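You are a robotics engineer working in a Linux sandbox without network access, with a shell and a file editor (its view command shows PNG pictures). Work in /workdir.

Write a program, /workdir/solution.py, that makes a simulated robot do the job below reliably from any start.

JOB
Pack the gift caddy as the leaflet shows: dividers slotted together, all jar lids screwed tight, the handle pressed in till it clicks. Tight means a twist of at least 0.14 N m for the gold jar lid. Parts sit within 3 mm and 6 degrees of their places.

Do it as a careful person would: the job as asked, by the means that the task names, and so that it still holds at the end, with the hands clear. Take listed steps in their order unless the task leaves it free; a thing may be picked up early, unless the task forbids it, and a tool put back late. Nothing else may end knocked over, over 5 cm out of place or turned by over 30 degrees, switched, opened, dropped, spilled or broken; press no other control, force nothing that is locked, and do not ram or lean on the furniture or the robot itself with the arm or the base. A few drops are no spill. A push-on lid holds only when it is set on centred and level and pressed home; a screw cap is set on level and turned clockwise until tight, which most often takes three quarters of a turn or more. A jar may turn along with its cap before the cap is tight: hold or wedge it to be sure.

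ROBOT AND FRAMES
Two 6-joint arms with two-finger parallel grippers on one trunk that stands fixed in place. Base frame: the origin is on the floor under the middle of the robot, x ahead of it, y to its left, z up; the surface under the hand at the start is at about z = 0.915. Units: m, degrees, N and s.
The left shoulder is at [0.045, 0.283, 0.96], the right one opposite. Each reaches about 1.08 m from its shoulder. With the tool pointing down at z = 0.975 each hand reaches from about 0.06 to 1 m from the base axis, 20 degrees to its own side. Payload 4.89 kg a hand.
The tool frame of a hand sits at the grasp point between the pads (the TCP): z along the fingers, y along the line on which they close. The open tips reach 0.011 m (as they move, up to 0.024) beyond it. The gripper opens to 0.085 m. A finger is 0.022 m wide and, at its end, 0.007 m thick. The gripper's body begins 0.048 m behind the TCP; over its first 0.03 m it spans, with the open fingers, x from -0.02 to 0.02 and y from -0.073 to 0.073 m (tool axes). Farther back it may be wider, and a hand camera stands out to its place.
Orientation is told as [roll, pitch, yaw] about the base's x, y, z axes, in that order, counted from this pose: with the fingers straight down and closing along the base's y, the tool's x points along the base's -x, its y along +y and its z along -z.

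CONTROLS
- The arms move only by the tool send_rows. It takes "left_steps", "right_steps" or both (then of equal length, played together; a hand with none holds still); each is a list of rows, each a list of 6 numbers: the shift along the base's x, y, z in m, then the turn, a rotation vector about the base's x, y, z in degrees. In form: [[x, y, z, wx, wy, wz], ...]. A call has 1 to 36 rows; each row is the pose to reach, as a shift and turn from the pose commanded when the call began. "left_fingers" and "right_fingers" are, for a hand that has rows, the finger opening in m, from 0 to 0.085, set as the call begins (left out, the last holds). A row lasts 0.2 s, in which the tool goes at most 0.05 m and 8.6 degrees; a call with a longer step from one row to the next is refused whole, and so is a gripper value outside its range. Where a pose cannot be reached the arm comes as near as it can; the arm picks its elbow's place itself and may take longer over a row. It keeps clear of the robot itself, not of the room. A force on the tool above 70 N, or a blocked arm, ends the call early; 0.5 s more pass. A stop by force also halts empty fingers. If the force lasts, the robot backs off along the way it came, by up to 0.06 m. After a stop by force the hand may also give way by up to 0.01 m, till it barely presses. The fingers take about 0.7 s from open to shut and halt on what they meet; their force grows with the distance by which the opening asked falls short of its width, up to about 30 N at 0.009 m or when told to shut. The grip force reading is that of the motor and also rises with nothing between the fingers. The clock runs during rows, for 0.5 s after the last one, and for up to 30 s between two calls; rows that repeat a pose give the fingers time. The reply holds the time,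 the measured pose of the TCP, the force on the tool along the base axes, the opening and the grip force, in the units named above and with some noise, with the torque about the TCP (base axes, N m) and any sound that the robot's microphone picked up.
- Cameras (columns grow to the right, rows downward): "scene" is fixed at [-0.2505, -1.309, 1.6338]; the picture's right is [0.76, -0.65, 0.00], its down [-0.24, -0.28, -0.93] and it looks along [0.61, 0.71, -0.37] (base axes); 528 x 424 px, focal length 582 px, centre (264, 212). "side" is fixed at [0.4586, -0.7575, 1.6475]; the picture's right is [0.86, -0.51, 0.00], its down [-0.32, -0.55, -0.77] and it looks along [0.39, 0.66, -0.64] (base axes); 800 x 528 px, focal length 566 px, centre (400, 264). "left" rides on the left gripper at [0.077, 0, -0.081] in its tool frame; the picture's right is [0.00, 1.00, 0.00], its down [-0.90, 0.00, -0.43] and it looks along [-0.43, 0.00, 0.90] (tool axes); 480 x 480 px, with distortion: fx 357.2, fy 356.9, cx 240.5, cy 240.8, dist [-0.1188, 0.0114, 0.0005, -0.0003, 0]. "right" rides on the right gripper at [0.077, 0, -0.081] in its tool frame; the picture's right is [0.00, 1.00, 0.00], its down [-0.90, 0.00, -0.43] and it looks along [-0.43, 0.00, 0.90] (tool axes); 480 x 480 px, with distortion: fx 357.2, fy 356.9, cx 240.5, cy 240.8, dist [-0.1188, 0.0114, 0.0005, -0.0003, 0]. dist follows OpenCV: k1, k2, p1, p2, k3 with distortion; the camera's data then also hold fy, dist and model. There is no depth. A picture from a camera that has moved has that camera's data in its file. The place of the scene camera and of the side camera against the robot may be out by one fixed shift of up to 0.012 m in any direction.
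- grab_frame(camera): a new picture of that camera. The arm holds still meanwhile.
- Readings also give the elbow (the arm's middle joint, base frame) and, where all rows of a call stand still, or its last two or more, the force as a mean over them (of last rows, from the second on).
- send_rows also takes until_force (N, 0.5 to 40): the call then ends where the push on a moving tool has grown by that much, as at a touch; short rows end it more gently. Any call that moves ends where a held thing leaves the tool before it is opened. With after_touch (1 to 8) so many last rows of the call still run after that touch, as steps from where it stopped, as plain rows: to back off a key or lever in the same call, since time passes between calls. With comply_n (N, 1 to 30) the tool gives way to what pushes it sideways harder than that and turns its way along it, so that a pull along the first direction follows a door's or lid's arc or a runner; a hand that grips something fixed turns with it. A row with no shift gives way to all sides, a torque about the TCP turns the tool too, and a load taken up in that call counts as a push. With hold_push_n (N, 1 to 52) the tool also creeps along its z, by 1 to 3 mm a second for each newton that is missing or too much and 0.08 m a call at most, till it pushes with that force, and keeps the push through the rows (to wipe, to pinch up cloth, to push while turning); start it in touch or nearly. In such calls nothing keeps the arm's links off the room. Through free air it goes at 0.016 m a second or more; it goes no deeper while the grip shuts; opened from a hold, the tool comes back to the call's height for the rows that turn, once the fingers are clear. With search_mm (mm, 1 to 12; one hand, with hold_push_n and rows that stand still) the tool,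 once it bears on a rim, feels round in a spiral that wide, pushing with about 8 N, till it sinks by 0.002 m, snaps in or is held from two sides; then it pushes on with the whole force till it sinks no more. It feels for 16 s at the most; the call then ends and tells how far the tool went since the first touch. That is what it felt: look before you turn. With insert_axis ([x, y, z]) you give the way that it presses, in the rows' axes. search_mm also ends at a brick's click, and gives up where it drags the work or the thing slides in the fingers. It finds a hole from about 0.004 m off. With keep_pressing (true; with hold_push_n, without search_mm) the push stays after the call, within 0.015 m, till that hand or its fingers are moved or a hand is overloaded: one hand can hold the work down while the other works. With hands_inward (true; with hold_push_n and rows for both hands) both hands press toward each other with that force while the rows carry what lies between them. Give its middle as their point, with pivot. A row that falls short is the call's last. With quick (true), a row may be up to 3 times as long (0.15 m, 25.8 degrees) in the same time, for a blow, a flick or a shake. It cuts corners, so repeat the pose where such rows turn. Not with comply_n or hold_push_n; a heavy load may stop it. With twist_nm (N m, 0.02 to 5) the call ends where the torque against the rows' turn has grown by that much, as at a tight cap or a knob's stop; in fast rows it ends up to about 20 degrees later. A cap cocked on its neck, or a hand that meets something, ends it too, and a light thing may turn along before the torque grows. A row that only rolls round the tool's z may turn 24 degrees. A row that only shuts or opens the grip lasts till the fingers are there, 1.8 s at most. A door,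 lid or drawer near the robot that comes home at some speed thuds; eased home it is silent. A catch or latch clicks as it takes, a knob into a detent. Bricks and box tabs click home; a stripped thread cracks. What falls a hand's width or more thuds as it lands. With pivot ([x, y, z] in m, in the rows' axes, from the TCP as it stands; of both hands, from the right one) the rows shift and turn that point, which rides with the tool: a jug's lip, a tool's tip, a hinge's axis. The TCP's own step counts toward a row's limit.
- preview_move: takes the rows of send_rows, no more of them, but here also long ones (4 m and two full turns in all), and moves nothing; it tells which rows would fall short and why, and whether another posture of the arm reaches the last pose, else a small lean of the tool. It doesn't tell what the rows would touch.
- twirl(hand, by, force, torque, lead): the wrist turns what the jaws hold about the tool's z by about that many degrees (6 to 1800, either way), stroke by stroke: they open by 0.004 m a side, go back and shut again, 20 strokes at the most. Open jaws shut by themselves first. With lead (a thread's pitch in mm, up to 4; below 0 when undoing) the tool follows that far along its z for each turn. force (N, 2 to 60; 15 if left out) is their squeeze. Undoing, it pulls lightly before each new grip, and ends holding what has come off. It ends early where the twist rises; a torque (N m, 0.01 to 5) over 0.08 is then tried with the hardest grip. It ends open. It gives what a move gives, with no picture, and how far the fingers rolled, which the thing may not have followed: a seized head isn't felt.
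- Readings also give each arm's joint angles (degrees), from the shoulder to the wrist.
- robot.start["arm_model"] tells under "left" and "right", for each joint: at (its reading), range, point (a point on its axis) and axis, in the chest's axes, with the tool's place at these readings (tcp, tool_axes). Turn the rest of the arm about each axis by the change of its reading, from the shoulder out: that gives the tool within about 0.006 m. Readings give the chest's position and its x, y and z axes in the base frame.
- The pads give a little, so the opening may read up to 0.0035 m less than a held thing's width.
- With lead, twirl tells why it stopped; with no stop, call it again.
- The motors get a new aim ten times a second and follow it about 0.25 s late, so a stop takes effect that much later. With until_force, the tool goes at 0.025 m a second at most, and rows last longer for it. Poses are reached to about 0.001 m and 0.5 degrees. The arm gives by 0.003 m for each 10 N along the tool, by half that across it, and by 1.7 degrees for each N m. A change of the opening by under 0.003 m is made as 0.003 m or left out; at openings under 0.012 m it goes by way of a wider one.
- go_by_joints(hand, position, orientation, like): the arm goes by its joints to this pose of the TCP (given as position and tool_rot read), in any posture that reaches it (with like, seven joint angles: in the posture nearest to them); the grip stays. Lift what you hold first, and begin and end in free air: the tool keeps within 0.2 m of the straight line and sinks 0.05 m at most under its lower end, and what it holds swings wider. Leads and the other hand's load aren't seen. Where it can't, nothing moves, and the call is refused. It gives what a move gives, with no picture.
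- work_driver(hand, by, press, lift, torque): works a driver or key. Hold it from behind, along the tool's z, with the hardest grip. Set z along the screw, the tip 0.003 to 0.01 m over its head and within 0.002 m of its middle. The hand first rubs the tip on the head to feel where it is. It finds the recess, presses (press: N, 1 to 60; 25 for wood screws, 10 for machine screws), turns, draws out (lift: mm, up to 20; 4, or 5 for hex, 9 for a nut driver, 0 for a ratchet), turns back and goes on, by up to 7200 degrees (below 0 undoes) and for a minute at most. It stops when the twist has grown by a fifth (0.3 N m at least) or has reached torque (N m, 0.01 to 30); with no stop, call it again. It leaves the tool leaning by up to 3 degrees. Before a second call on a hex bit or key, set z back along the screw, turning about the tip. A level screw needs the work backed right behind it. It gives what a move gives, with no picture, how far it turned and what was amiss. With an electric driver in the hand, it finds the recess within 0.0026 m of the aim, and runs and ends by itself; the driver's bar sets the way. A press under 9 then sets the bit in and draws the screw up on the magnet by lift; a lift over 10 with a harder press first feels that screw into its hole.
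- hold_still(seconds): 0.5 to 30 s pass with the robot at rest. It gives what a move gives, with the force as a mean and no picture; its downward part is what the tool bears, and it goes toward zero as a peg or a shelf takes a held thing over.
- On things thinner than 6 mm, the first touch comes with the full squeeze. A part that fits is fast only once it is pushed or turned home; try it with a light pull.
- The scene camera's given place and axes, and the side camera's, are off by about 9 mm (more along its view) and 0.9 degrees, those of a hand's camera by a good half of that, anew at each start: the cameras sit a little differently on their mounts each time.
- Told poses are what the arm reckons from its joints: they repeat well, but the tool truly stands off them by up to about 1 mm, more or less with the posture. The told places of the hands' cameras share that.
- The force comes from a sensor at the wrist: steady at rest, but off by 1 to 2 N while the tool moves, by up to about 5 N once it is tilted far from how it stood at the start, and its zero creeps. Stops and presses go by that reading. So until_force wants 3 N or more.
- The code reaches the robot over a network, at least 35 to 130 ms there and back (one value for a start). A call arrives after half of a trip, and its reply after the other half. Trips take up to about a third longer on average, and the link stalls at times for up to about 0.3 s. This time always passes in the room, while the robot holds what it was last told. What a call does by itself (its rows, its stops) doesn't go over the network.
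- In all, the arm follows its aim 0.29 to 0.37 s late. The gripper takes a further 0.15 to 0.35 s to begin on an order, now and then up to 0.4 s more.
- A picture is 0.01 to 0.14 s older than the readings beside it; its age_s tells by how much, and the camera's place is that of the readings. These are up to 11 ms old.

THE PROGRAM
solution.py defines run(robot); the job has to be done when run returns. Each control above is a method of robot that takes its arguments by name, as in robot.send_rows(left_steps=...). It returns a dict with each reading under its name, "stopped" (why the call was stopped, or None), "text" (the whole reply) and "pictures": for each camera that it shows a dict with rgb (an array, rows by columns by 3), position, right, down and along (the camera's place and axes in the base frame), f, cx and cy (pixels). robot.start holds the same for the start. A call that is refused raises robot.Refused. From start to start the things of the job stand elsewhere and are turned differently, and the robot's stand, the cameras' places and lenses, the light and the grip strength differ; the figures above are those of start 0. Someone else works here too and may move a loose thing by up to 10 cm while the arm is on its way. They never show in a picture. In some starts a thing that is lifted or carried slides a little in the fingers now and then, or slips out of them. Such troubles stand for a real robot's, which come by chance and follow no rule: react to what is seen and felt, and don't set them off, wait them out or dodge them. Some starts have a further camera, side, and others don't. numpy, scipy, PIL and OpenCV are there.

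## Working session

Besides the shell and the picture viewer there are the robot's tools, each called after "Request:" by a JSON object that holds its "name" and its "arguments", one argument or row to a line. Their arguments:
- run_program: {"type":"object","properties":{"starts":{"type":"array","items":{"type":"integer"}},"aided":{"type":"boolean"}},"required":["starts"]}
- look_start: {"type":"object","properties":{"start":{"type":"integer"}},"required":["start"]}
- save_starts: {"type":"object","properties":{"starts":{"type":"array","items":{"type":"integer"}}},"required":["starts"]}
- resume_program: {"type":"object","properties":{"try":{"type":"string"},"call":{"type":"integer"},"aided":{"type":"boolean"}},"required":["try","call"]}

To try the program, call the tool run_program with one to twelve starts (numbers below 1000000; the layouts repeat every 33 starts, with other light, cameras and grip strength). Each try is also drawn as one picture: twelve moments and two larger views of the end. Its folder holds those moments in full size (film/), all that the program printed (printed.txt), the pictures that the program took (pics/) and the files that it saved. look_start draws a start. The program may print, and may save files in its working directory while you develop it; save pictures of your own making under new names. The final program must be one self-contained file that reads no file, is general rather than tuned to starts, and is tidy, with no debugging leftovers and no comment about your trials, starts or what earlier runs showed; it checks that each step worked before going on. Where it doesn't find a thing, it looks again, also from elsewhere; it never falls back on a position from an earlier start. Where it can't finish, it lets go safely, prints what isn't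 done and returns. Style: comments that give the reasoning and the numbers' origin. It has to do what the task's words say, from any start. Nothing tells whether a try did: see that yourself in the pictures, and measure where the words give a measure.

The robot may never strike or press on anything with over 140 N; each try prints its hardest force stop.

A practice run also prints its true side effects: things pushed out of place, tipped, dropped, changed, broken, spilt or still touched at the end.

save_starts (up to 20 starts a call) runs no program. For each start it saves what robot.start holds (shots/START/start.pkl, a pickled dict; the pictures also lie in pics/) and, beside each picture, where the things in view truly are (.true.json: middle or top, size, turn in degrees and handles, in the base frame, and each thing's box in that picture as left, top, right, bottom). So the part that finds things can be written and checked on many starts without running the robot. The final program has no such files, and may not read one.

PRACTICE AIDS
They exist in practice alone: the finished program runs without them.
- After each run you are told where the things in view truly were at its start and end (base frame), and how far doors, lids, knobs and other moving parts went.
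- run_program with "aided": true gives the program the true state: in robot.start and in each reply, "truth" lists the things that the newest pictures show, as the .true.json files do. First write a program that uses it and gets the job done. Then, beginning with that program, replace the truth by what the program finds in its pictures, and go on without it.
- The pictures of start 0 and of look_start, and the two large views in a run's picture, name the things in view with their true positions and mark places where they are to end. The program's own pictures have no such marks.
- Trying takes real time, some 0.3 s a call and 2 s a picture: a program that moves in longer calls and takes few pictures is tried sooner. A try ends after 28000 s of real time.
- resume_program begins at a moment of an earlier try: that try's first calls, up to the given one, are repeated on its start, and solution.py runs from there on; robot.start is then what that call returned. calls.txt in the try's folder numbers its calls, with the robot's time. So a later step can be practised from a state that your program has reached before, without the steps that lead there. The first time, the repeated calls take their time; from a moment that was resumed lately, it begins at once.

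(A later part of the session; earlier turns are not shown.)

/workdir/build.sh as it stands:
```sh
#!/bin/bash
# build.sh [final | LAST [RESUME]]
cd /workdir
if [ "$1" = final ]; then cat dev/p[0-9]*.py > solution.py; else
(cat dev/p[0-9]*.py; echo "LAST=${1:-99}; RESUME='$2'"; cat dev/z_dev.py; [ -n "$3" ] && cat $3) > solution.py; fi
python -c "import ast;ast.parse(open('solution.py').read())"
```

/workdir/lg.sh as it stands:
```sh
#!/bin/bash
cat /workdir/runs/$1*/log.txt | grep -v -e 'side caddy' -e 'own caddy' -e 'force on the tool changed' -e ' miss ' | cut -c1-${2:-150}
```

View /workdir/tmp/a.png

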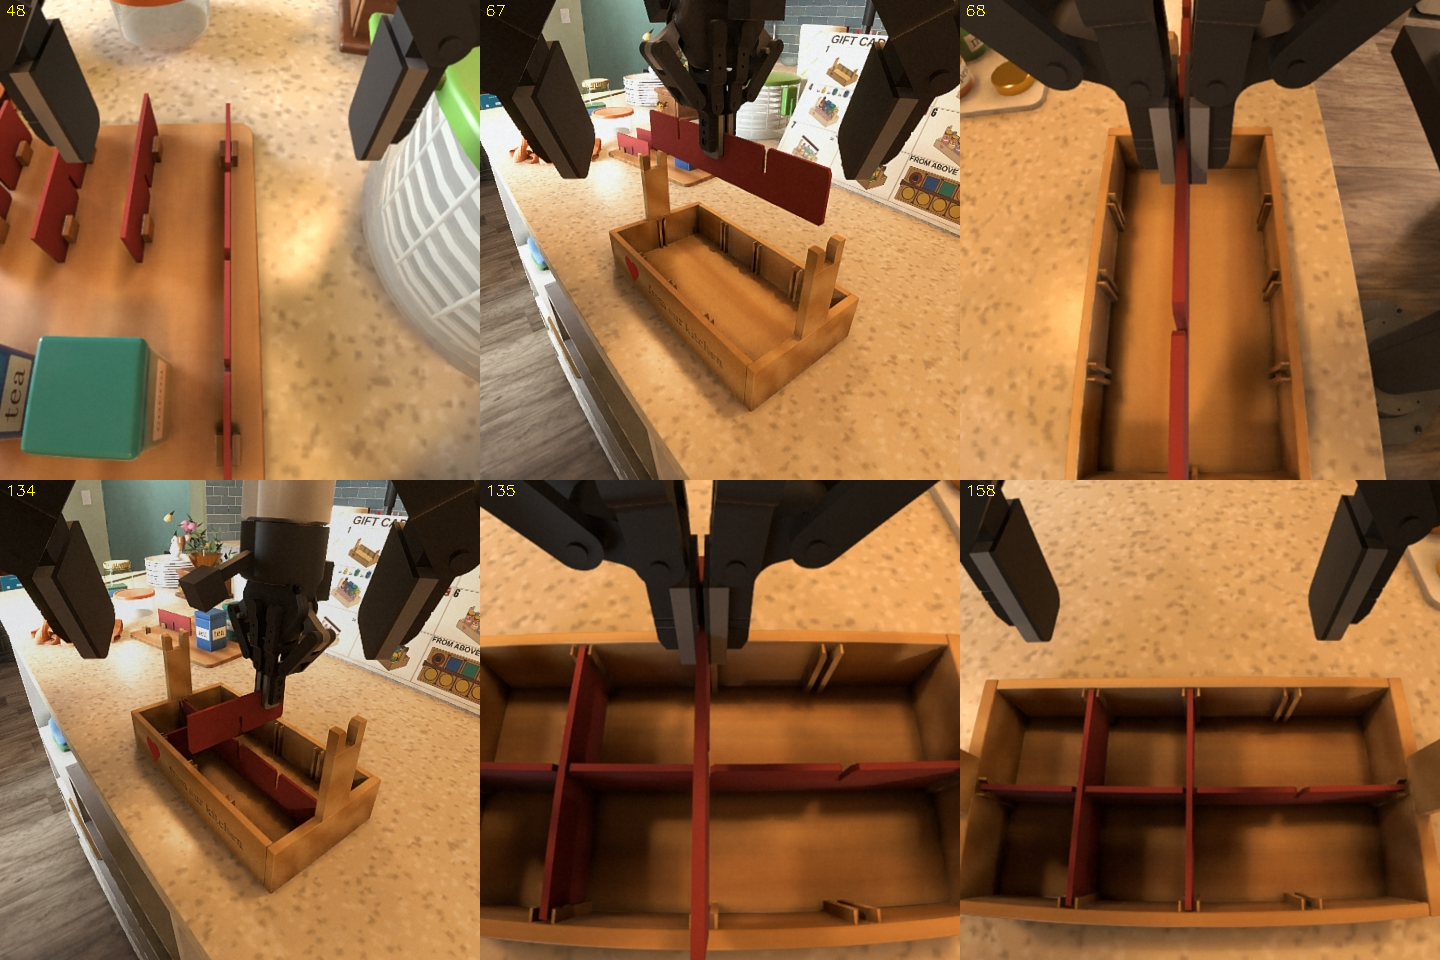

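Request:
{"name": "resume_program", "arguments": {
  "try": "runs/012_start0",
  "call": 320,
  "aided": true
}}

```text
start 0: the program ran to its end; ended at 1675 s after 593 calls; force stops 0; side effects: none; picture: runs/014_start0/film.png
truly, at the start (base frame, m): pine gift caddy middle [0.733, 0.084, 0.983], turned -172.0 degrees; long card divider middle [0.884, 0.473, 0.945], turned -81.0 degrees; short card divider middle [0.814, 0.533, 0.945], turned -81.0 degrees; short card divider middle [0.76, 0.524, 0.945], turned -81.0 degrees; short card divider middle [0.705, 0.515, 0.945], turned -81.0 degrees; strawberry jam jar middle [0.853, -0.345, 0.957], turned -85.0 degrees; apricot jam jar middle [0.841, -0.206, 0.957], turned -85.0 degrees; blueberry jam jar middle [0.85, -0.443, 0.957], turned 177.0 degrees; mint jelly jar middle [0.847, -0.276, 0.957], turned -85.0 degrees; maple syrup bottle middle [0.92, -0.234, 0.97], turned -85.0 degrees; blue tea tin middle [0.766, 0.378, 0.962], turned -81.0 degrees; teal cocoa tin middle [0.841, 0.39, 0.962], turned -81.0 degrees; honey bottle middle [0.917, -0.4, 0.97], turned 97.0 degrees; gold jar lid middle [0.769, -0.212, 0.93], turned -85.0 degrees; gold jar lid middle [0.775, -0.282, 0.93], turned -85.0 degrees; gold jar lid middle [0.781, -0.352, 0.93], turned -85.0 degrees
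truly, at the end (base frame, m): pine gift caddy middle [0.57, 0.03, 0.983], turned -90.0 degrees; long card divider middle [0.57, 0.03, 0.944], turned 90.0 degrees; short card divider middle [0.57, 0.03, 0.944], turned -180.0 degrees; short card divider middle [0.57, -0.03, 0.944], turned -180.0 degrees; short card divider middle [0.57, 0.09, 0.944], turned 180.0 degrees; strawberry jam jar middle [0.541, 0.122, 0.956], turned -48.0 degrees; apricot jam jar middle [0.541, 0.061, 0.956], turned -73.0 degrees; blueberry jam jar middle [0.541, 0.0, 0.956], turned -155.0 degrees; mint jelly jar middle [0.544, -0.062, 0.956], turned -125.0 degrees; maple syrup bottle middle [0.601, 0.122, 0.969], turned -5.0 degrees; blue tea tin middle [0.605, 0.06, 0.961], turned 177.0 degrees; teal cocoa tin middle [0.601, 0.0, 0.961], turned -90.0 degrees; honey bottle middle [0.6, -0.06, 0.969], turned 158.0 degrees; gold jar lid middle [0.541, 0.122, 0.987], turned -155.0 degrees; gold jar lid middle [0.541, 0.0, 0.986], turned 94.0 degrees; gold jar lid middle [0.541, 0.061, 0.986], turned 104.0 degrees
```

```bash
cd /workdir && ./lg.sh 014 110 | grep -v -e hover -e 'grip l' -e ' down' -e plan -e STOP -e ':-1' -e pressed | head -70
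```

```text
#320 ==== step 14 t 629.3000 cpu 0
#320 60 40
#335 held lid 1 r=0.62 [0.5391 0.1193 1.0021] 49.9 t1.0 err [ 0.1 -0.8 -1.3] 84.9 tilt 1
#338 touch [-0.  -0.   1.8] 59.9000 [ 0.4 -0.9  1.5] 0.0200 29.5 [-44.0] 
#340 first [-0.3  0.6  1.1] 20.1000 [-0.3 -1.4  9.2] 0.0800 29.7 [-48.0] 
#346 top [-0.6 -0.7 12. ] 94.8000 [ 0.4 -1.1  1.8] 0.0200 0.1 [-48.0] 
#349 stroke [-1.1  1.2 10.4] 15.6000 [-2.7  0.4 33.4] 0.0400 7.3 [-48.0] 
#349 [-154.0] 0.0333
#351 trouble the right arm did not get to [0.54 0.12 1.02]: None
#354 60 40
#362  lid 1 r=0.07 [0.6949 0.2076 0.9196] -0.0 t0.0 err [153.9  85.6 -60.8] 155.0 tilt 0
#376  lid 1 r=0.41 [ 0.9707 -0.0281  0.9202] -0.0 t0.0 err [195.7 253.9  -3.2] 85.0 tilt 0
#387  lid 1 r=0.18 [ 0.9602 -0.0761  0.9184] 0.0 t0.0 err [185.2 205.9  -5. ] 85.0 tilt 0
#401  lid 1 r=0.35 [ 0.9709 -0.0285  0.9206] -0.0 t0.0 err [195.9 253.5  -2.8] 85.0 tilt 0
#412  lid 1 r=0.19 [ 0.9595 -0.0759  0.919 ] 0.0 t0.0 err [184.5 206.1  -4.4] 85.0 tilt 0
#426  lid 1 r=0.08 [0.6487 0.5294 0.9193] -0.0 t0.0 err [107.7 407.4 -61.1] 155.0 tilt 0
#426 trouble the lid 1 is not to be found
#427 60 40
#441  lid 1 r=0.30 [ 0.9706 -0.0287  0.9205] -0.0 t0.0 err [195.6 253.3  -2.9] 85.0 tilt 0
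#441 trouble the lid 1 is not to be found
#442 ==== step 15 t 839.8000 cpu 10
#442 40 80
#457 held lid 2 r=0.49 [0.5406 0.0604 1.0022] 60.0 t1.2 err [ 1.7  0.5 -2.2] 85.0 tilt 0
#460 touch [0.3 0.3 7.8] 40.0000 [ 0.4 -1.2  1.4] 0.0200 30.2 [-67.0] 
#462 first [1.3 0.5 0.6] -39.6000 [ 2.  -1.5  8.5] 0.0600 30.1 [-71.0] 
#468 top [ 0.8  1.5 12.4] 79.8000 [ 0.3 -0.9  1.2] 0.0100 0.4 [-71.0] 
#471 stroke [3.3 1.1 8.4] -70.1000 [ 1.4 -4.8 37. ] 0.0300 9.7 [-73.0] 
#471 [104.0] 0.0403
#473 trouble the right arm did not get to [0.54 0.06 1.02]: None
#476 40 80
#490  lid 2 r=0.08 [0.6575 0.2126 0.9186] -0.0 t0.0 err [116.5  90.6 -61.8] 155.0 tilt 0
#504  lid 2 r=0.33 [ 0.9711 -0.0287  0.9206] -0.0 t0.0 err [196.1 253.3  -2.8] 85.0 tilt 0
#515  lid 2 r=0.21 [ 0.9597 -0.076   0.9192] -0.0 t0.0 err [184.7 206.   -4.2] 85.0 tilt 0
#529  lid 2 r=0.40 [ 0.97   -0.0847  0.92  ] -0.0 t0.0 err [195.  197.3  -3.4] 85.0 tilt 0
#540  lid 2 r=0.25 [ 0.97   -0.0776  0.9208] -0.0 t0.0 err [195.  204.4  -2.6] 85.0 tilt 0
#554  lid 2 r=0.36 [ 0.9702 -0.0284  0.9201] -0.0 t0.0 err [195.2 253.6  -3.3] 85.0 tilt 0
#565  lid 2 r=0.19 [ 0.9596 -0.076   0.9191] 0.0 t0.0 err [184.6 206.   -4.3] 85.0 tilt 0
#579  lid 2 r=0.41 [ 0.9705 -0.0283  0.9203] -0.0 t0.0 err [195.5 253.7  -3.1] 85.0 tilt 0
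#579 trouble the lid 2 could not be gripped
#580 40 80
#591  lid 2 r=0.19 [ 0.9612 -0.0792  0.9219] -0.0 t0.0 err [186.2 202.8  -1.5] 85.0 tilt 0
#605  lid 2 r=0.41 [ 0.9708 -0.0291  0.9202] 0.0 t0.0 err [195.8 252.9  -3.2] 85.0 tilt 0
#616  lid 2 r=0.18 [ 0.9639 -0.077   0.9217] 0.0 t0.0 err [188.9 205.   -1.7] 85.0 tilt 0
#630  lid 2 r=0.33 [ 0.9708 -0.0283  0.9205] -0.0 t0.0 err [195.8 253.7  -2.9] 85.0 tilt 0
#641  lid 2 r=0.18 [ 0.9594 -0.0757  0.9193] -0.0 t0.0 err [184.4 206.3  -4.1] 85.0 tilt 0
#655  lid 2 r=0.47 [ 0.9705 -0.0287  0.9204] -0.0 t0.0 err [195.5 253.3  -3. ] 85.0 tilt 0
#666  lid 2 r=0.19 [0.9618 0.0625 0.9229] 0.0 t0.0 err [186.8 344.5  -0.5] 85.0 tilt 0
#680  lid 2 r=0.08 [0.6492 0.5289 0.9189] 0.0 t0.0 err [108.2 406.9 -61.5] 155.0 tilt 0
#680 trouble the lid 2 is not to be found
#681 ==== step 16 t 1267.0000 cpu 29
#681 50 80
#691 trouble the right arm did not get to [ 0.78 -0.28  1.05]: stopped in row 4 (right hand): the held thing l
#693 50 80
#702  lid 3 r=0.85 [ 0.7788 -0.2727  0.924 ] -0.0 t0.1 err [-0.2 -0.7  0.6] 87.0 tilt 0
#716 held lid 3 r=0.75 [ 0.5407 -0.0001  1.0031] 49.8 t2.4 err [ 0.5 -0.3 -0.3] 86.8 tilt 0
#719 held lid 3 r=0.68 [ 0.5404 -0.0006  1.0035] 50.3 t0.8 err [-0.6 -0.6 -0.9] 86.3 tilt 2
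#722 touch [ 0.2 -0.3  3.2] 49.9000 [ 0.5 -1.1  0.5] 0.0300 29.5 [-143.0] 
#724 first [0.3 0.2 1.4] -30.1000 [1.4 0.6 8.9] 0.0600 30.1 [-155.0] 
#730 top [-0.9 -1.4 13.3] 80.0000 [ 1.  -0.8  0.7] 0.0400 0.1 [-155.0] 
#733 stroke [-1.4  1.9 11.2] -69.8000 [-0.3  6.9 24.5] 0.0700 3.3 [-155.0] 
#733 [94.0] 0.0320
#735 trouble the right arm did not get to [0.54 0.   1.02]: stopped in row 2 (right hand): the held thing left
#737 50 80
#751  lid 3 r=0.12 [0.6779 0.1263 0.9199] -0.0 t0.0 err [136.9   4.3 -60.5] 155.0 tilt 0
#765  lid 3 r=0.45 [ 0.9704 -0.0287  0.9202] 0.0 t0.0 err [429.4 -28.7 -59.2] -94.0 tilt 0
#776  lid 3 r=0.19 [ 0.9596 -0.076   0.9189] -0.0 t0.0 err [418.6 -76.  -60.5] -94.0 tilt 0
#790  lid 3 r=0.40 [ 0.9708 -0.0288  0.9203] -0.0 t0.0 err [429.8 -28.8 -59.1] -94.0 tilt 0
#801  lid 3 r=0.20 [0.9623 0.0626 0.9218] 0.0 t0.0 err [421.3   1.6 -57.6] -104.0 tilt 0
#815  lid 3 r=0.33 [ 0.9709 -0.0282  0.9206] -0.0 t0.0 err [429.9 -28.2 -58.8] -94.0 tilt 0
#826  lid 3 r=0.18 [0.9594 0.0594 0.9225] -0.0 t0.0 err [418.4  -1.6 -56.9] -104.0 tilt 0
```

```bash
cd /workdir; ls dev tmp runs; wc -l dev/*.py; cat dev/build.sh
```

```text
dev:
offline.py
p10_motion.py
p20_view.py
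p30_shapes.py
p40_fit.py
p50_search.py
p60_parts.py
p70_scene.py
p80_job.py
x1.py
x2.py
x3.py
x4.py
x_base.py
x_collect.py
z_dev.py

runs:
003_start10
004_start0
005_start0
005_start10
006_start13
006_start15
006_start17
006_start18
006_start19
006_start29
006_start31
006_start5
007_start5
008_start0
009_start0
010_start0
011_start0
012_start0
013_start0
014_start0

tmp:
a.png
b.png
c.png
cols.pkl
dm.py
e.py
ed.py
geo.py
mont.py
recon.py
rect.py
rp.py
side0.png
side1.png
side2.png
side3.png
side4.png
side5.png
start5
t1.py
t10.py
t2.py
t3.py
t4.py
t5.py
t6.py
t7.py
t8.py
t9.py
tab.py
vm.py
   46 dev/offline.py
  248 dev/p10_motion.py
  186 dev/p20_view.py
  139 dev/p30_shapes.py
   80 dev/p40_fit.py
   99 dev/p50_search.py
   91 dev/p60_parts.py
  192 dev/p70_scene.py
  167 dev/p80_job.py
   26 dev/x1.py
   38 dev/x2.py
   17 dev/x3.py
   51 dev/x4.py
   41 dev/x_base.py
   54 dev/x_collect.py
   55 dev/z_dev.py
 1530 totalcat: dev/build.sh: No such file or directory
```

```bash
cd /workdir/dev; cat p10_motion.py p20_view.py
```

```text
import itertools
from functools import lru_cache

import cv2
import numpy as np
from scipy import ndimage
from scipy.optimize import least_squares
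from scipy.spatial.transform import Rotation

# ---------------------------------------------------------------------------------------------
# Frames and motion
# ---------------------------------------------------------------------------------------------

COUNTER = 0.915                               # height of the work top, from the task
DOWN = np.diag([-1.0, 1.0, -1.0])             # tool axes (columns) at roll = pitch = yaw = 0
UP = np.array([0.0, 0.0, 1.0])
CAMERA_AT = np.array([0.077, 0.0, -0.081])    # hand camera in the tool frame, from the task
CAMERA_ALONG = np.array([-0.4305, 0.0, 0.9026])
OPEN = 0.085


class Trouble(Exception):
    """A step did not work; the caller may try it again."""


def vec(*values):
    return np.array(values, float)


def unit(v):
    return v / np.linalg.norm(v)


def turn(rotvec_deg):
    return Rotation.from_rotvec(np.radians(rotvec_deg)).as_matrix()


def rotvec(R):
    return Rotation.from_matrix(R).as_rotvec(degrees=True)


def about_z(deg):
    return turn([0.0, 0.0, deg])


def heading(deg):
    return vec(np.cos(np.radians(deg)), np.sin(np.radians(deg)), 0.0)


def bearing(v):
    return float(np.degrees(np.arctan2(v[1], v[0])))


def wrap(deg, period=360.0):
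    return (deg + period / 2) % period - period / 2


def tool(yaw, lean=(0.0, 0.0, 0.0)):
    """Tool axes: fingers down, turned by yaw, then leaned by a level rotation vector."""
    return turn(lean) @ about_z(yaw) @ DOWN


def yaw_and_lean(R):
    """The inverse of tool()."""
    axis = np.cross(-UP, R[:, 2])
    size = np.linalg.norm(axis)
    lean = axis / max(size, 1e-12) * np.degrees(np.arctan2(size, -R[2, 2]))
    return bearing(-(turn(-lean) @ R)[:, 0]), lean


def tip_reach(width):
    """How far the finger tips stand beyond the TCP. Each finger swings on a 57 mm link, which
    gives the task's 11 mm when open and 24 mm when shut."""
    return 0.024 - 0.057 + np.sqrt(0.057 ** 2 - (width / 2 - 0.006) ** 2)


class Pose:
    """A place and axes; calling it takes points from its own frame to the outer one."""

    def __init__(self, p, R=np.eye(3)):
        self.p, self.R = np.array(p, float), R

    def __call__(self, points):
        return self.p + np.asarray(points) @ self.R.T

    def __matmul__(self, other):
        return Pose(self(other.p), self.R @ other.R)

    def local(self, points):
        return (np.asarray(points) - self.p) @ self.R

    def moved(self, shift):
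        return Pose(self.p + shift, self.R)

    def turned(self, rotvec_deg, about):
        return Pose(about + turn(rotvec_deg) @ (self.p - about), turn(rotvec_deg) @ self.R)

    def gap(self, other):
        """Distance (m) and angle (degrees) to another pose."""
        return np.linalg.norm(self.p - other.p), np.linalg.norm(rotvec(self.R @ other.R.T))

    @property
    def inverse(self):
        return Pose(-self.p @ self.R, self.R.T)

    @property
    def yaw(self):
        return bearing(self.R[:, 0])

    @property
    def tilt(self):
        return float(np.degrees(np.arccos(np.clip(self.R[2, 2], -1, 1))))


class Arm:
    """One arm with its gripper and camera."""

    def __init__(self, link, name):
        self.link, self.name = link, name
        self.side = 1.0 if name == "left" else -1.0
        model = link.robot.start["arm_model"][name]
        self.shoulder = np.array(model["point"][0]) + link.robot.start["chest position"]
        self.mount = np.zeros(6)              # the camera's offset from its told place
        self.aim = self.pose                  # the commanded pose, from which rows count
        self.gain = np.ones(3)                # and what evens out its colour cast

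    def read(self, key):
        return np.array(self.link.reply[f"{self.name}_{key}"], float)

    @property
    def p(self):
        return self.read("position")

    @property
    def R(self):
        return Rotation.from_euler("xyz", self.read("tool_rot"), degrees=True).as_matrix() @ DOWN

    @property
    def width(self):
        return float(self.read("width"))

    @property
    def force(self):
        return self.read("wrist_force")

    @property
    def torque(self):
        return self.read("ft_torque")

    @property
    def pose(self):
        return Pose(self.p, self.R)

    def posture(self, pose):
        """(length to spare before the elbow is straight, turn of the last joint) at a pose.
        The link lengths are those of robot.start["arm_model"]: 0.425 + 0.392 m to the wrist,
        which stands 0.134 m beside the arm's plane, then 0.1 m and 0.242 m to the TCP."""
        x, _, z = pose.R.T
        w = pose.p - 0.242 * z - self.shoulder
        out = np.hypot(w[0], w[1])
        if out < 0.25:
            return -1.0, 0.0
        azimuth = bearing(w) + self.side * np.degrees(np.arcsin(0.134 / out))
        link = unit(np.cross(z, heading(azimuth + 90)))
        wrist = w - 0.1 * link
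        spare = 0.817 - np.hypot(wrist @ heading(azimuth), wrist[2])
        return spare, np.degrees(np.arctan2(-x @ np.cross(link, z), -x @ link))

    def reaches(self, pose, spare=0.006):
        left, roll = self.posture(pose)
        return left >= spare and abs(roll) < 165     # the joint ends at 175 degrees

    def within_reach(self, pose):
        """The pose, leaned outward about the finger tips as far as its distance calls for."""
        axis = unit(np.cross(pose.p - self.shoulder, UP))
        for lean in range(0, 50, 2):
            leaned = pose.turned(lean * axis, pose([0, 0, 0.02]))
            if self.posture(leaned)[0] >= 0.012:
                return leaned
        raise Trouble(f"the {self.name} arm does not reach {np.round(pose.p, 2)}")

    def send(self, rows, fingers=None, **options):
        args = {f"{self.name}_steps": [[float(x) for x in row] for row in rows]}
        if fingers is not None:
            args[f"{self.name}_fingers"] = float(np.clip(fingers, 0.0, OPEN))
        stopped = self.link.call("send_rows", **args, **options)["stopped"]
        # The commanded pose is not told. The arm settles anywhere within about 0.7 mm and 0.4
        # degrees of it, so a reading corrects the reckoning by a third only, unless the call
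        # ended elsewhere than its rows said.
        aim = Pose(self.aim.p + rows[-1][:3], turn(rows[-1][3:]) @ self.aim.R)
        miss, twist = aim.gap(self.pose)
        trust = 1.0 if stopped or miss > 0.002 or twist > 1.2 else 0.33
        self.aim = Pose(aim.p + trust * (self.p - aim.p), turn(trust * rotvec(self.R @ aim.R.T)) @ aim.R)
        return stopped

    def path(self, goal, via=(), fingers=None, step=0.04, sweep_step=7.0, **options):
        """Goes by way of some points to a pose; gives the reason for a stop, if any.
        The yaw runs the way round that keeps the last joint inside its range."""
        start = self.aim
        corners = np.array([start.p, *via, goal.p])
        along = np.r_[0, np.cumsum(np.linalg.norm(np.diff(corners, axis=0), axis=1) + 1e-9)]
        (yaw0, lean0), (yaw1, lean1) = yaw_and_lean(start.R), yaw_and_lean(goal.R)
        roll = self.posture(goal)[1] - self.posture(start)[1]
        sweep = roll + wrap(yaw1 - yaw0 - roll)
        # A row may turn 8.6 degrees; the ramps below make the fastest row 1.25 times the mean.
        count = 1.25 * max(along[-1] / step, np.hypot(sweep, np.linalg.norm(lean1 - lean0)) / sweep_step)
        count = max(int(np.ceil(count)), 1)
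        t = np.arange(1, count + 1) / count
        t = np.where(t < 0.2, t * t / 0.32, np.where(t > 0.8, 1 - (1 - t) ** 2 / 0.32, 1.25 * t - 0.125))
        poses = [Pose([np.interp(s * along[-1], along, c) for c in corners.T],
                      tool(yaw0 + s * sweep, lean0 + s * (lean1 - lean0))) for s in np.r_[t, 1]]
        # A call takes 36 rows, and has to stay under half a turn for a rotation vector to be clear.
        calls = int(np.ceil(max(len(poses) / 36, abs(sweep) / 130)))
        for chunk in np.array_split(poses, calls):
            rows = [np.r_[pose.p - self.aim.p, rotvec(pose.R @ self.aim.R.T)] for pose in chunk]
            stopped = self.send(rows, fingers, **options)
            if stopped:
                return stopped
            fingers = None
        return None

    def go(self, goal, via=(), fingers=None, step=0.04):
        """A move through free air that has to arrive."""
        stopped = self.path(goal, via, fingers, step)
        if not stopped and (self.pose.gap(goal)[0] > 0.002 or self.pose.gap(goal)[1] > 1.2):
            stopped = self.path(goal)
        if stopped or self.pose.gap(goal)[0] > 0.004:
            raise Trouble(f"the {self.name} arm did not get to {np.round(goal.p, 2)}: {stopped}")

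    def fingers(self, width):
        self.send([np.zeros(6)] * 2, width)
        return self.width

    def picture(self):
        shot = self.link.robot.grab_frame(camera=self.name)["pictures"][self.name]
        return View(shot, self)


class Link:
    """The robot, with its newest readings."""

    def __init__(self, robot):
        self.robot, self.reply = robot, robot.start

    def call(self, control, **args):
        self.reply = getattr(self.robot, control)(**args)
        return self.reply


# ---------------------------------------------------------------------------------------------
# Pictures
# ---------------------------------------------------------------------------------------------

# Each camera's colours are scaled so that the counter comes out as COUNTER_RGB. A colour is a list
# of boxes in the logarithms of (brightness, red / green, blue / green), with 20 added to each
# channel against the grain; the boxes span what lit and shaded faces show in the hand cameras.
COUNTER_RGB = vec(190, 160, 125)
COLOURS = {
    "pine": [((4.0, 5.15), (0.24, 0.45), (-0.72, -0.30))],
    "card": [((3.5, 5.0), (0.42, 0.90), (-0.25, 0.30))],
    "walnut": [((3.5, 4.58), (0.12, 0.48), (-0.45, 0.02))],
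    "gold": [((4.2, 5.8), (0.05, 0.39), (-1.40, -0.55)), ((5.3, 6.0), (-0.30, 0.25), (-0.70, 0.25))],
    "tea": [((4.0, 5.4), (-0.60, 0.06), (0.13, 0.90))],
    "cocoa": [((4.0, 5.3), (-0.90, -0.17), (-0.32, 0.12))],
    "maple": [((3.9, 4.60), (0.35, 0.70), (-1.30, -0.28))],
    "honey": [((4.5, 5.3), (0.10, 0.34), (-2.20, -0.62))],
    "strawberry": [((3.9, 5.0), (0.58, 1.60), (-0.40, 0.10))],
    "apricot": [((4.48, 5.3), (0.37, 0.66), (-2.20, -0.45))],
    "blueberry": [((3.7, 4.75), (0.12, 0.65), (0.07, 0.80))],
    "mint": [((3.9, 5.0), (-0.60, -0.04), (-1.20, -0.35))],
    "heart": [((3.7, 5.2), (0.62, 1.80), (-0.50, 0.25))],
}


class View:
    """A hand camera's picture with the geometry to go between pixels and the base frame."""

    def __init__(self, shot, arm):
        self.rgb = np.asarray(shot["rgb"])[..., :3].astype(np.float32)
        self.told_p = np.array(shot["position"], float)
        axes = np.array([shot["right"], shot["down"], shot["along"]], float).T
        self.told_axes = Rotation.from_matrix(axes).as_matrix()
        self.K = vec([shot["f"], 0, shot["cx"]], [0, shot["fy"], shot["cy"]], [0, 0, 1])
        self.dist = np.array(shot["dist"], float)
        self.tool_p, self.tool_R, self.width = arm.p, arm.R, arm.width
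        self.set_mount(arm.mount)
        self.gain, self.likenesses = arm.gain, {}
        self.clear = self.outside_fingers()
        # For edges: brightness, and colour differences that shadows and speckle hardly change.
        smooth = cv2.GaussianBlur(self.rgb, (0, 0), 0.7)
        r, g, b = np.moveaxis(np.log(smooth + 25), -1, 0)
        self.tones = np.dstack([smooth.mean(-1), 120 * (r - g), 90 * (b - g)]).astype(np.float32)

    def set_mount(self, mount):
        self.p = self.told_p + self.told_axes @ mount[:3]
        self.axes = self.told_axes @ turn(mount[3:])

    def carry(self, move):
        """Moves the camera's supposed place rigidly."""
        self.p, self.axes = move(self.p), move.R @ self.axes

    def project(self, points):
        """Pixels of points; those far outside the lens's field come out off the picture."""
        c = (points - self.p) @ self.axes
        depth = np.maximum(c[..., 2], 1e-3)
        x, y = c[..., 0] / depth, c[..., 1] / depth
        r2 = np.minimum(x * x + y * y, 2.0)
        k1, k2, p1, p2, k3 = self.dist
        radial = 1 + r2 * (k1 + r2 * (k2 + r2 * k3))
        u = x * radial + 2 * p1 * x * y + p2 * (r2 + 2 * x * x)
        v = y * radial + 2 * p2 * x * y + p1 * (r2 + 2 * y * y)
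        return np.stack([u * self.K[0, 0] + self.K[0, 2], v * self.K[1, 1] + self.K[1, 2]], -1)

    def rays(self, pixels):
        flat = cv2.undistortPointsIter(np.array(pixels, float).reshape(-1, 1, 2), self.K, self.dist,
                                       None, None, (cv2.TERM_CRITERIA_COUNT, 12, 0))[:, 0]
        return np.c_[flat, np.ones(len(flat))] @ self.axes.T

    def on_level(self, pixels, z):
        """Where the pixels' rays meet the level plane at height z."""
        rays = self.rays(pixels)
        return self.p + rays * ((z - self.p[2]) / np.minimum(rays[:, 2:], -1e-3))

    def outside_fingers(self):
        """Mask of the pixels that the camera's own gripper leaves free."""
        hidden = np.zeros(self.rgb.shape[:2], np.uint8)
        tip = tip_reach(self.width)
        # Cuts through a finger, as the pictures show it: (behind the tip, half width, thickness).
        cuts = [(0.0, 0.011, 0.007), (0.007, 0.011, 0.012), (0.028, 0.013, 0.016),
                (0.042, 0.019, 0.030), (0.065, 0.019, 0.050), (0.085, 0.019, 0.060)]
        for side in (-1, 1):
            for pair in zip(cuts, cuts[1:]):
                corners = vec(*[(x * half, side * (self.width / 2 + y * thick), tip - back)
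                                for back, half, thick in pair for x in (-1, 1) for y in (0, 1)])
                pixels = self.project(self.tool_p + corners @ self.tool_R.T)
                cv2.fillConvexPoly(hidden, cv2.convexHull(np.round(pixels).astype(np.int32)), 1)
        return (cv2.dilate(hidden, np.ones((7, 7), np.uint8)) == 0).astype(np.float32)

    def sample(self, image, pixels):
        """Bilinear values of a picture-sized array at pixels of any shape; 0 outside."""
        flat = np.clip(pixels, -9, 2000).reshape(-1, 2).astype(np.float32)
        padded = np.pad(flat, ((0, -len(flat) % 512), (0, 0))).reshape(-1, 512, 2)
        values = cv2.remap(image, padded, None, cv2.INTER_LINEAR)
        return values.reshape(-1, *image.shape[2:])[:len(flat)].reshape(pixels.shape[:-1] + image.shape[2:])

    def sees(self, points):
        return self.sample(self.clear, self.project(points)) > 0.99

    def likeness(self, colour):
        """Picture of how well each pixel fits one of COLOURS, from 0 to 1."""
        if colour not in self.likenesses:
            rgb = cv2.GaussianBlur(self.rgb, (0, 0), 0.8) * self.gain + 20
            values = np.log([rgb.mean(-1), rgb[..., 0] / rgb[..., 1], rgb[..., 2] / rgb[..., 1]])
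            fits = [np.prod([np.clip(0.5 + np.minimum(v - lo, hi - v) / soft, 0, 1)
                             for v, (lo, hi), soft in zip(values, box, (0.25, 0.1, 0.14))], 0)
                    for box in COLOURS[colour]]
            self.likenesses[colour] = (np.max(fits, 0) * self.clear).astype(np.float32)
        return self.likenesses[colour]


def level_grid(centre, half, step, z):
    """Points of a level square, indexed [x, y]."""
    ticks = np.arange(-half, half + step / 2, step)
    x, y = np.meshgrid(centre[0] + ticks, centre[1] + ticks, indexing="ij")
    return np.stack([x, y, np.full_like(x, z)], -1)


def speckle(view, grid):
    """The picture laid onto a grid with only its fine pattern left, and where it is valid."""
    pixels = view.project(grid)
    grey = np.log(view.sample(view.rgb, pixels).mean(-1) + 10)
    fine = cv2.GaussianBlur(grey, (0, 0), 1.0) - cv2.GaussianBlur(grey, (0, 0), 5.0)
    return fine, view.sample(view.clear, pixels) > 0.99


def peak_offset(a, b, c):
    """Where a parabola through three equally spaced values peaks, from the middle one."""
    return np.clip(0.5 * (a - c) / np.minimum(a - 2 * b + c, -1e-9), -0.5, 0.5)


def speckle_matches(one, other, grid, search):
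    """Pixel pairs that show the same spot of the counter in two views."""
    (a, a_valid), (b, b_valid) = speckle(one, grid), speckle(other, grid)
    half, pairs = 20, []
    edge = half + search
    for i in range(edge, len(grid) - edge, 24):
        for j in range(edge, len(grid) - edge, 24):
            patch = np.s_[i - half:i + half + 1, j - half:j + half + 1]
            # Speckle is faint; a strong pattern is the edge of something that stands up.
            if not (a_valid[patch].all() and b_valid[patch].all()) or np.abs(a[patch]).max() > 0.2:
                continue
            score = cv2.matchTemplate(b[i - edge:i + edge + 1, j - edge:j + edge + 1], a[patch],
                                      cv2.TM_CCOEFF_NORMED)
            r, c = np.unravel_index(score.argmax(), score.shape)
            if score[r, c] > 0.65 and 0 < r < 2 * search and 0 < c < 2 * search:
                shift = vec(r - search + peak_offset(*score[r - 1:r + 2, c]),
                            c - search + peak_offset(*score[r, c - 1:c + 2]), 0)
                pairs.append([grid[i, j], grid[i, j] + shift * (grid[1, 0, 0] - grid[0, 0, 0])])
    pairs = np.array(pairs).reshape(-1, 2, 3)
    return one.project(pairs[:, 0]), other.project(pairs[:, 1])


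def solve_mount(views):
    """The camera's offset on its mount: the one with which all views lay the counter's speckle
    on the same spots. Returns it with the remaining misfit (m) and the number of matches."""
    centre = np.mean([v.tool_p for v in views], 0)
    grid = level_grid(centre, 0.15, 0.0006, COUNTER)
    x = np.zeros(7)                                   # shift, turn, height of the counter
    spread = vec(0.005, 0.005, 0.005, 0.6, 0.6, 0.6, 0.001)     # the task's error figures
    for search in (34, 6):                            # 20 mm covers twice the mount's error
        sets = [(a, b, *speckle_matches(a, b, grid, search))
                for k, a in enumerate(views) for b in views[k + 1:]]
        sets = [s for s in sets if len(s[2])]
        if sum(len(s[2]) for s in sets) < 60:
            return x[:6], np.inf, 0

        def misfit(x):
            for v in views:
                v.set_mount(x[:6])
            gaps = [(a.on_level(pa, COUNTER + x[6]) - b.on_level(pb, COUNTER + x[6]))[:, :2]
                    for a, b, pa, pb in sets]
            return np.r_[np.concatenate(gaps).ravel() / 0.0002, x / spread]

        x = least_squares(misfit, x, loss="soft_l1", x_scale=spread).x
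        gaps = misfit(x)[:-7] * 0.0002
    return x[:6], float(np.median(np.abs(gaps))), len(gaps) // 2


def counter_gain(views):
    """The factors that bring the counter under the views' tools to COUNTER_RGB."""
    grid = level_grid(np.mean([v.tool_p for v in views], 0), 0.1, 0.005, COUNTER).reshape(-1, 3)
    seen = [v.sample(v.rgb, v.project(grid[v.sees(grid)])) for v in views]
    return COUNTER_RGB / np.median(np.concatenate(seen), 0)
```

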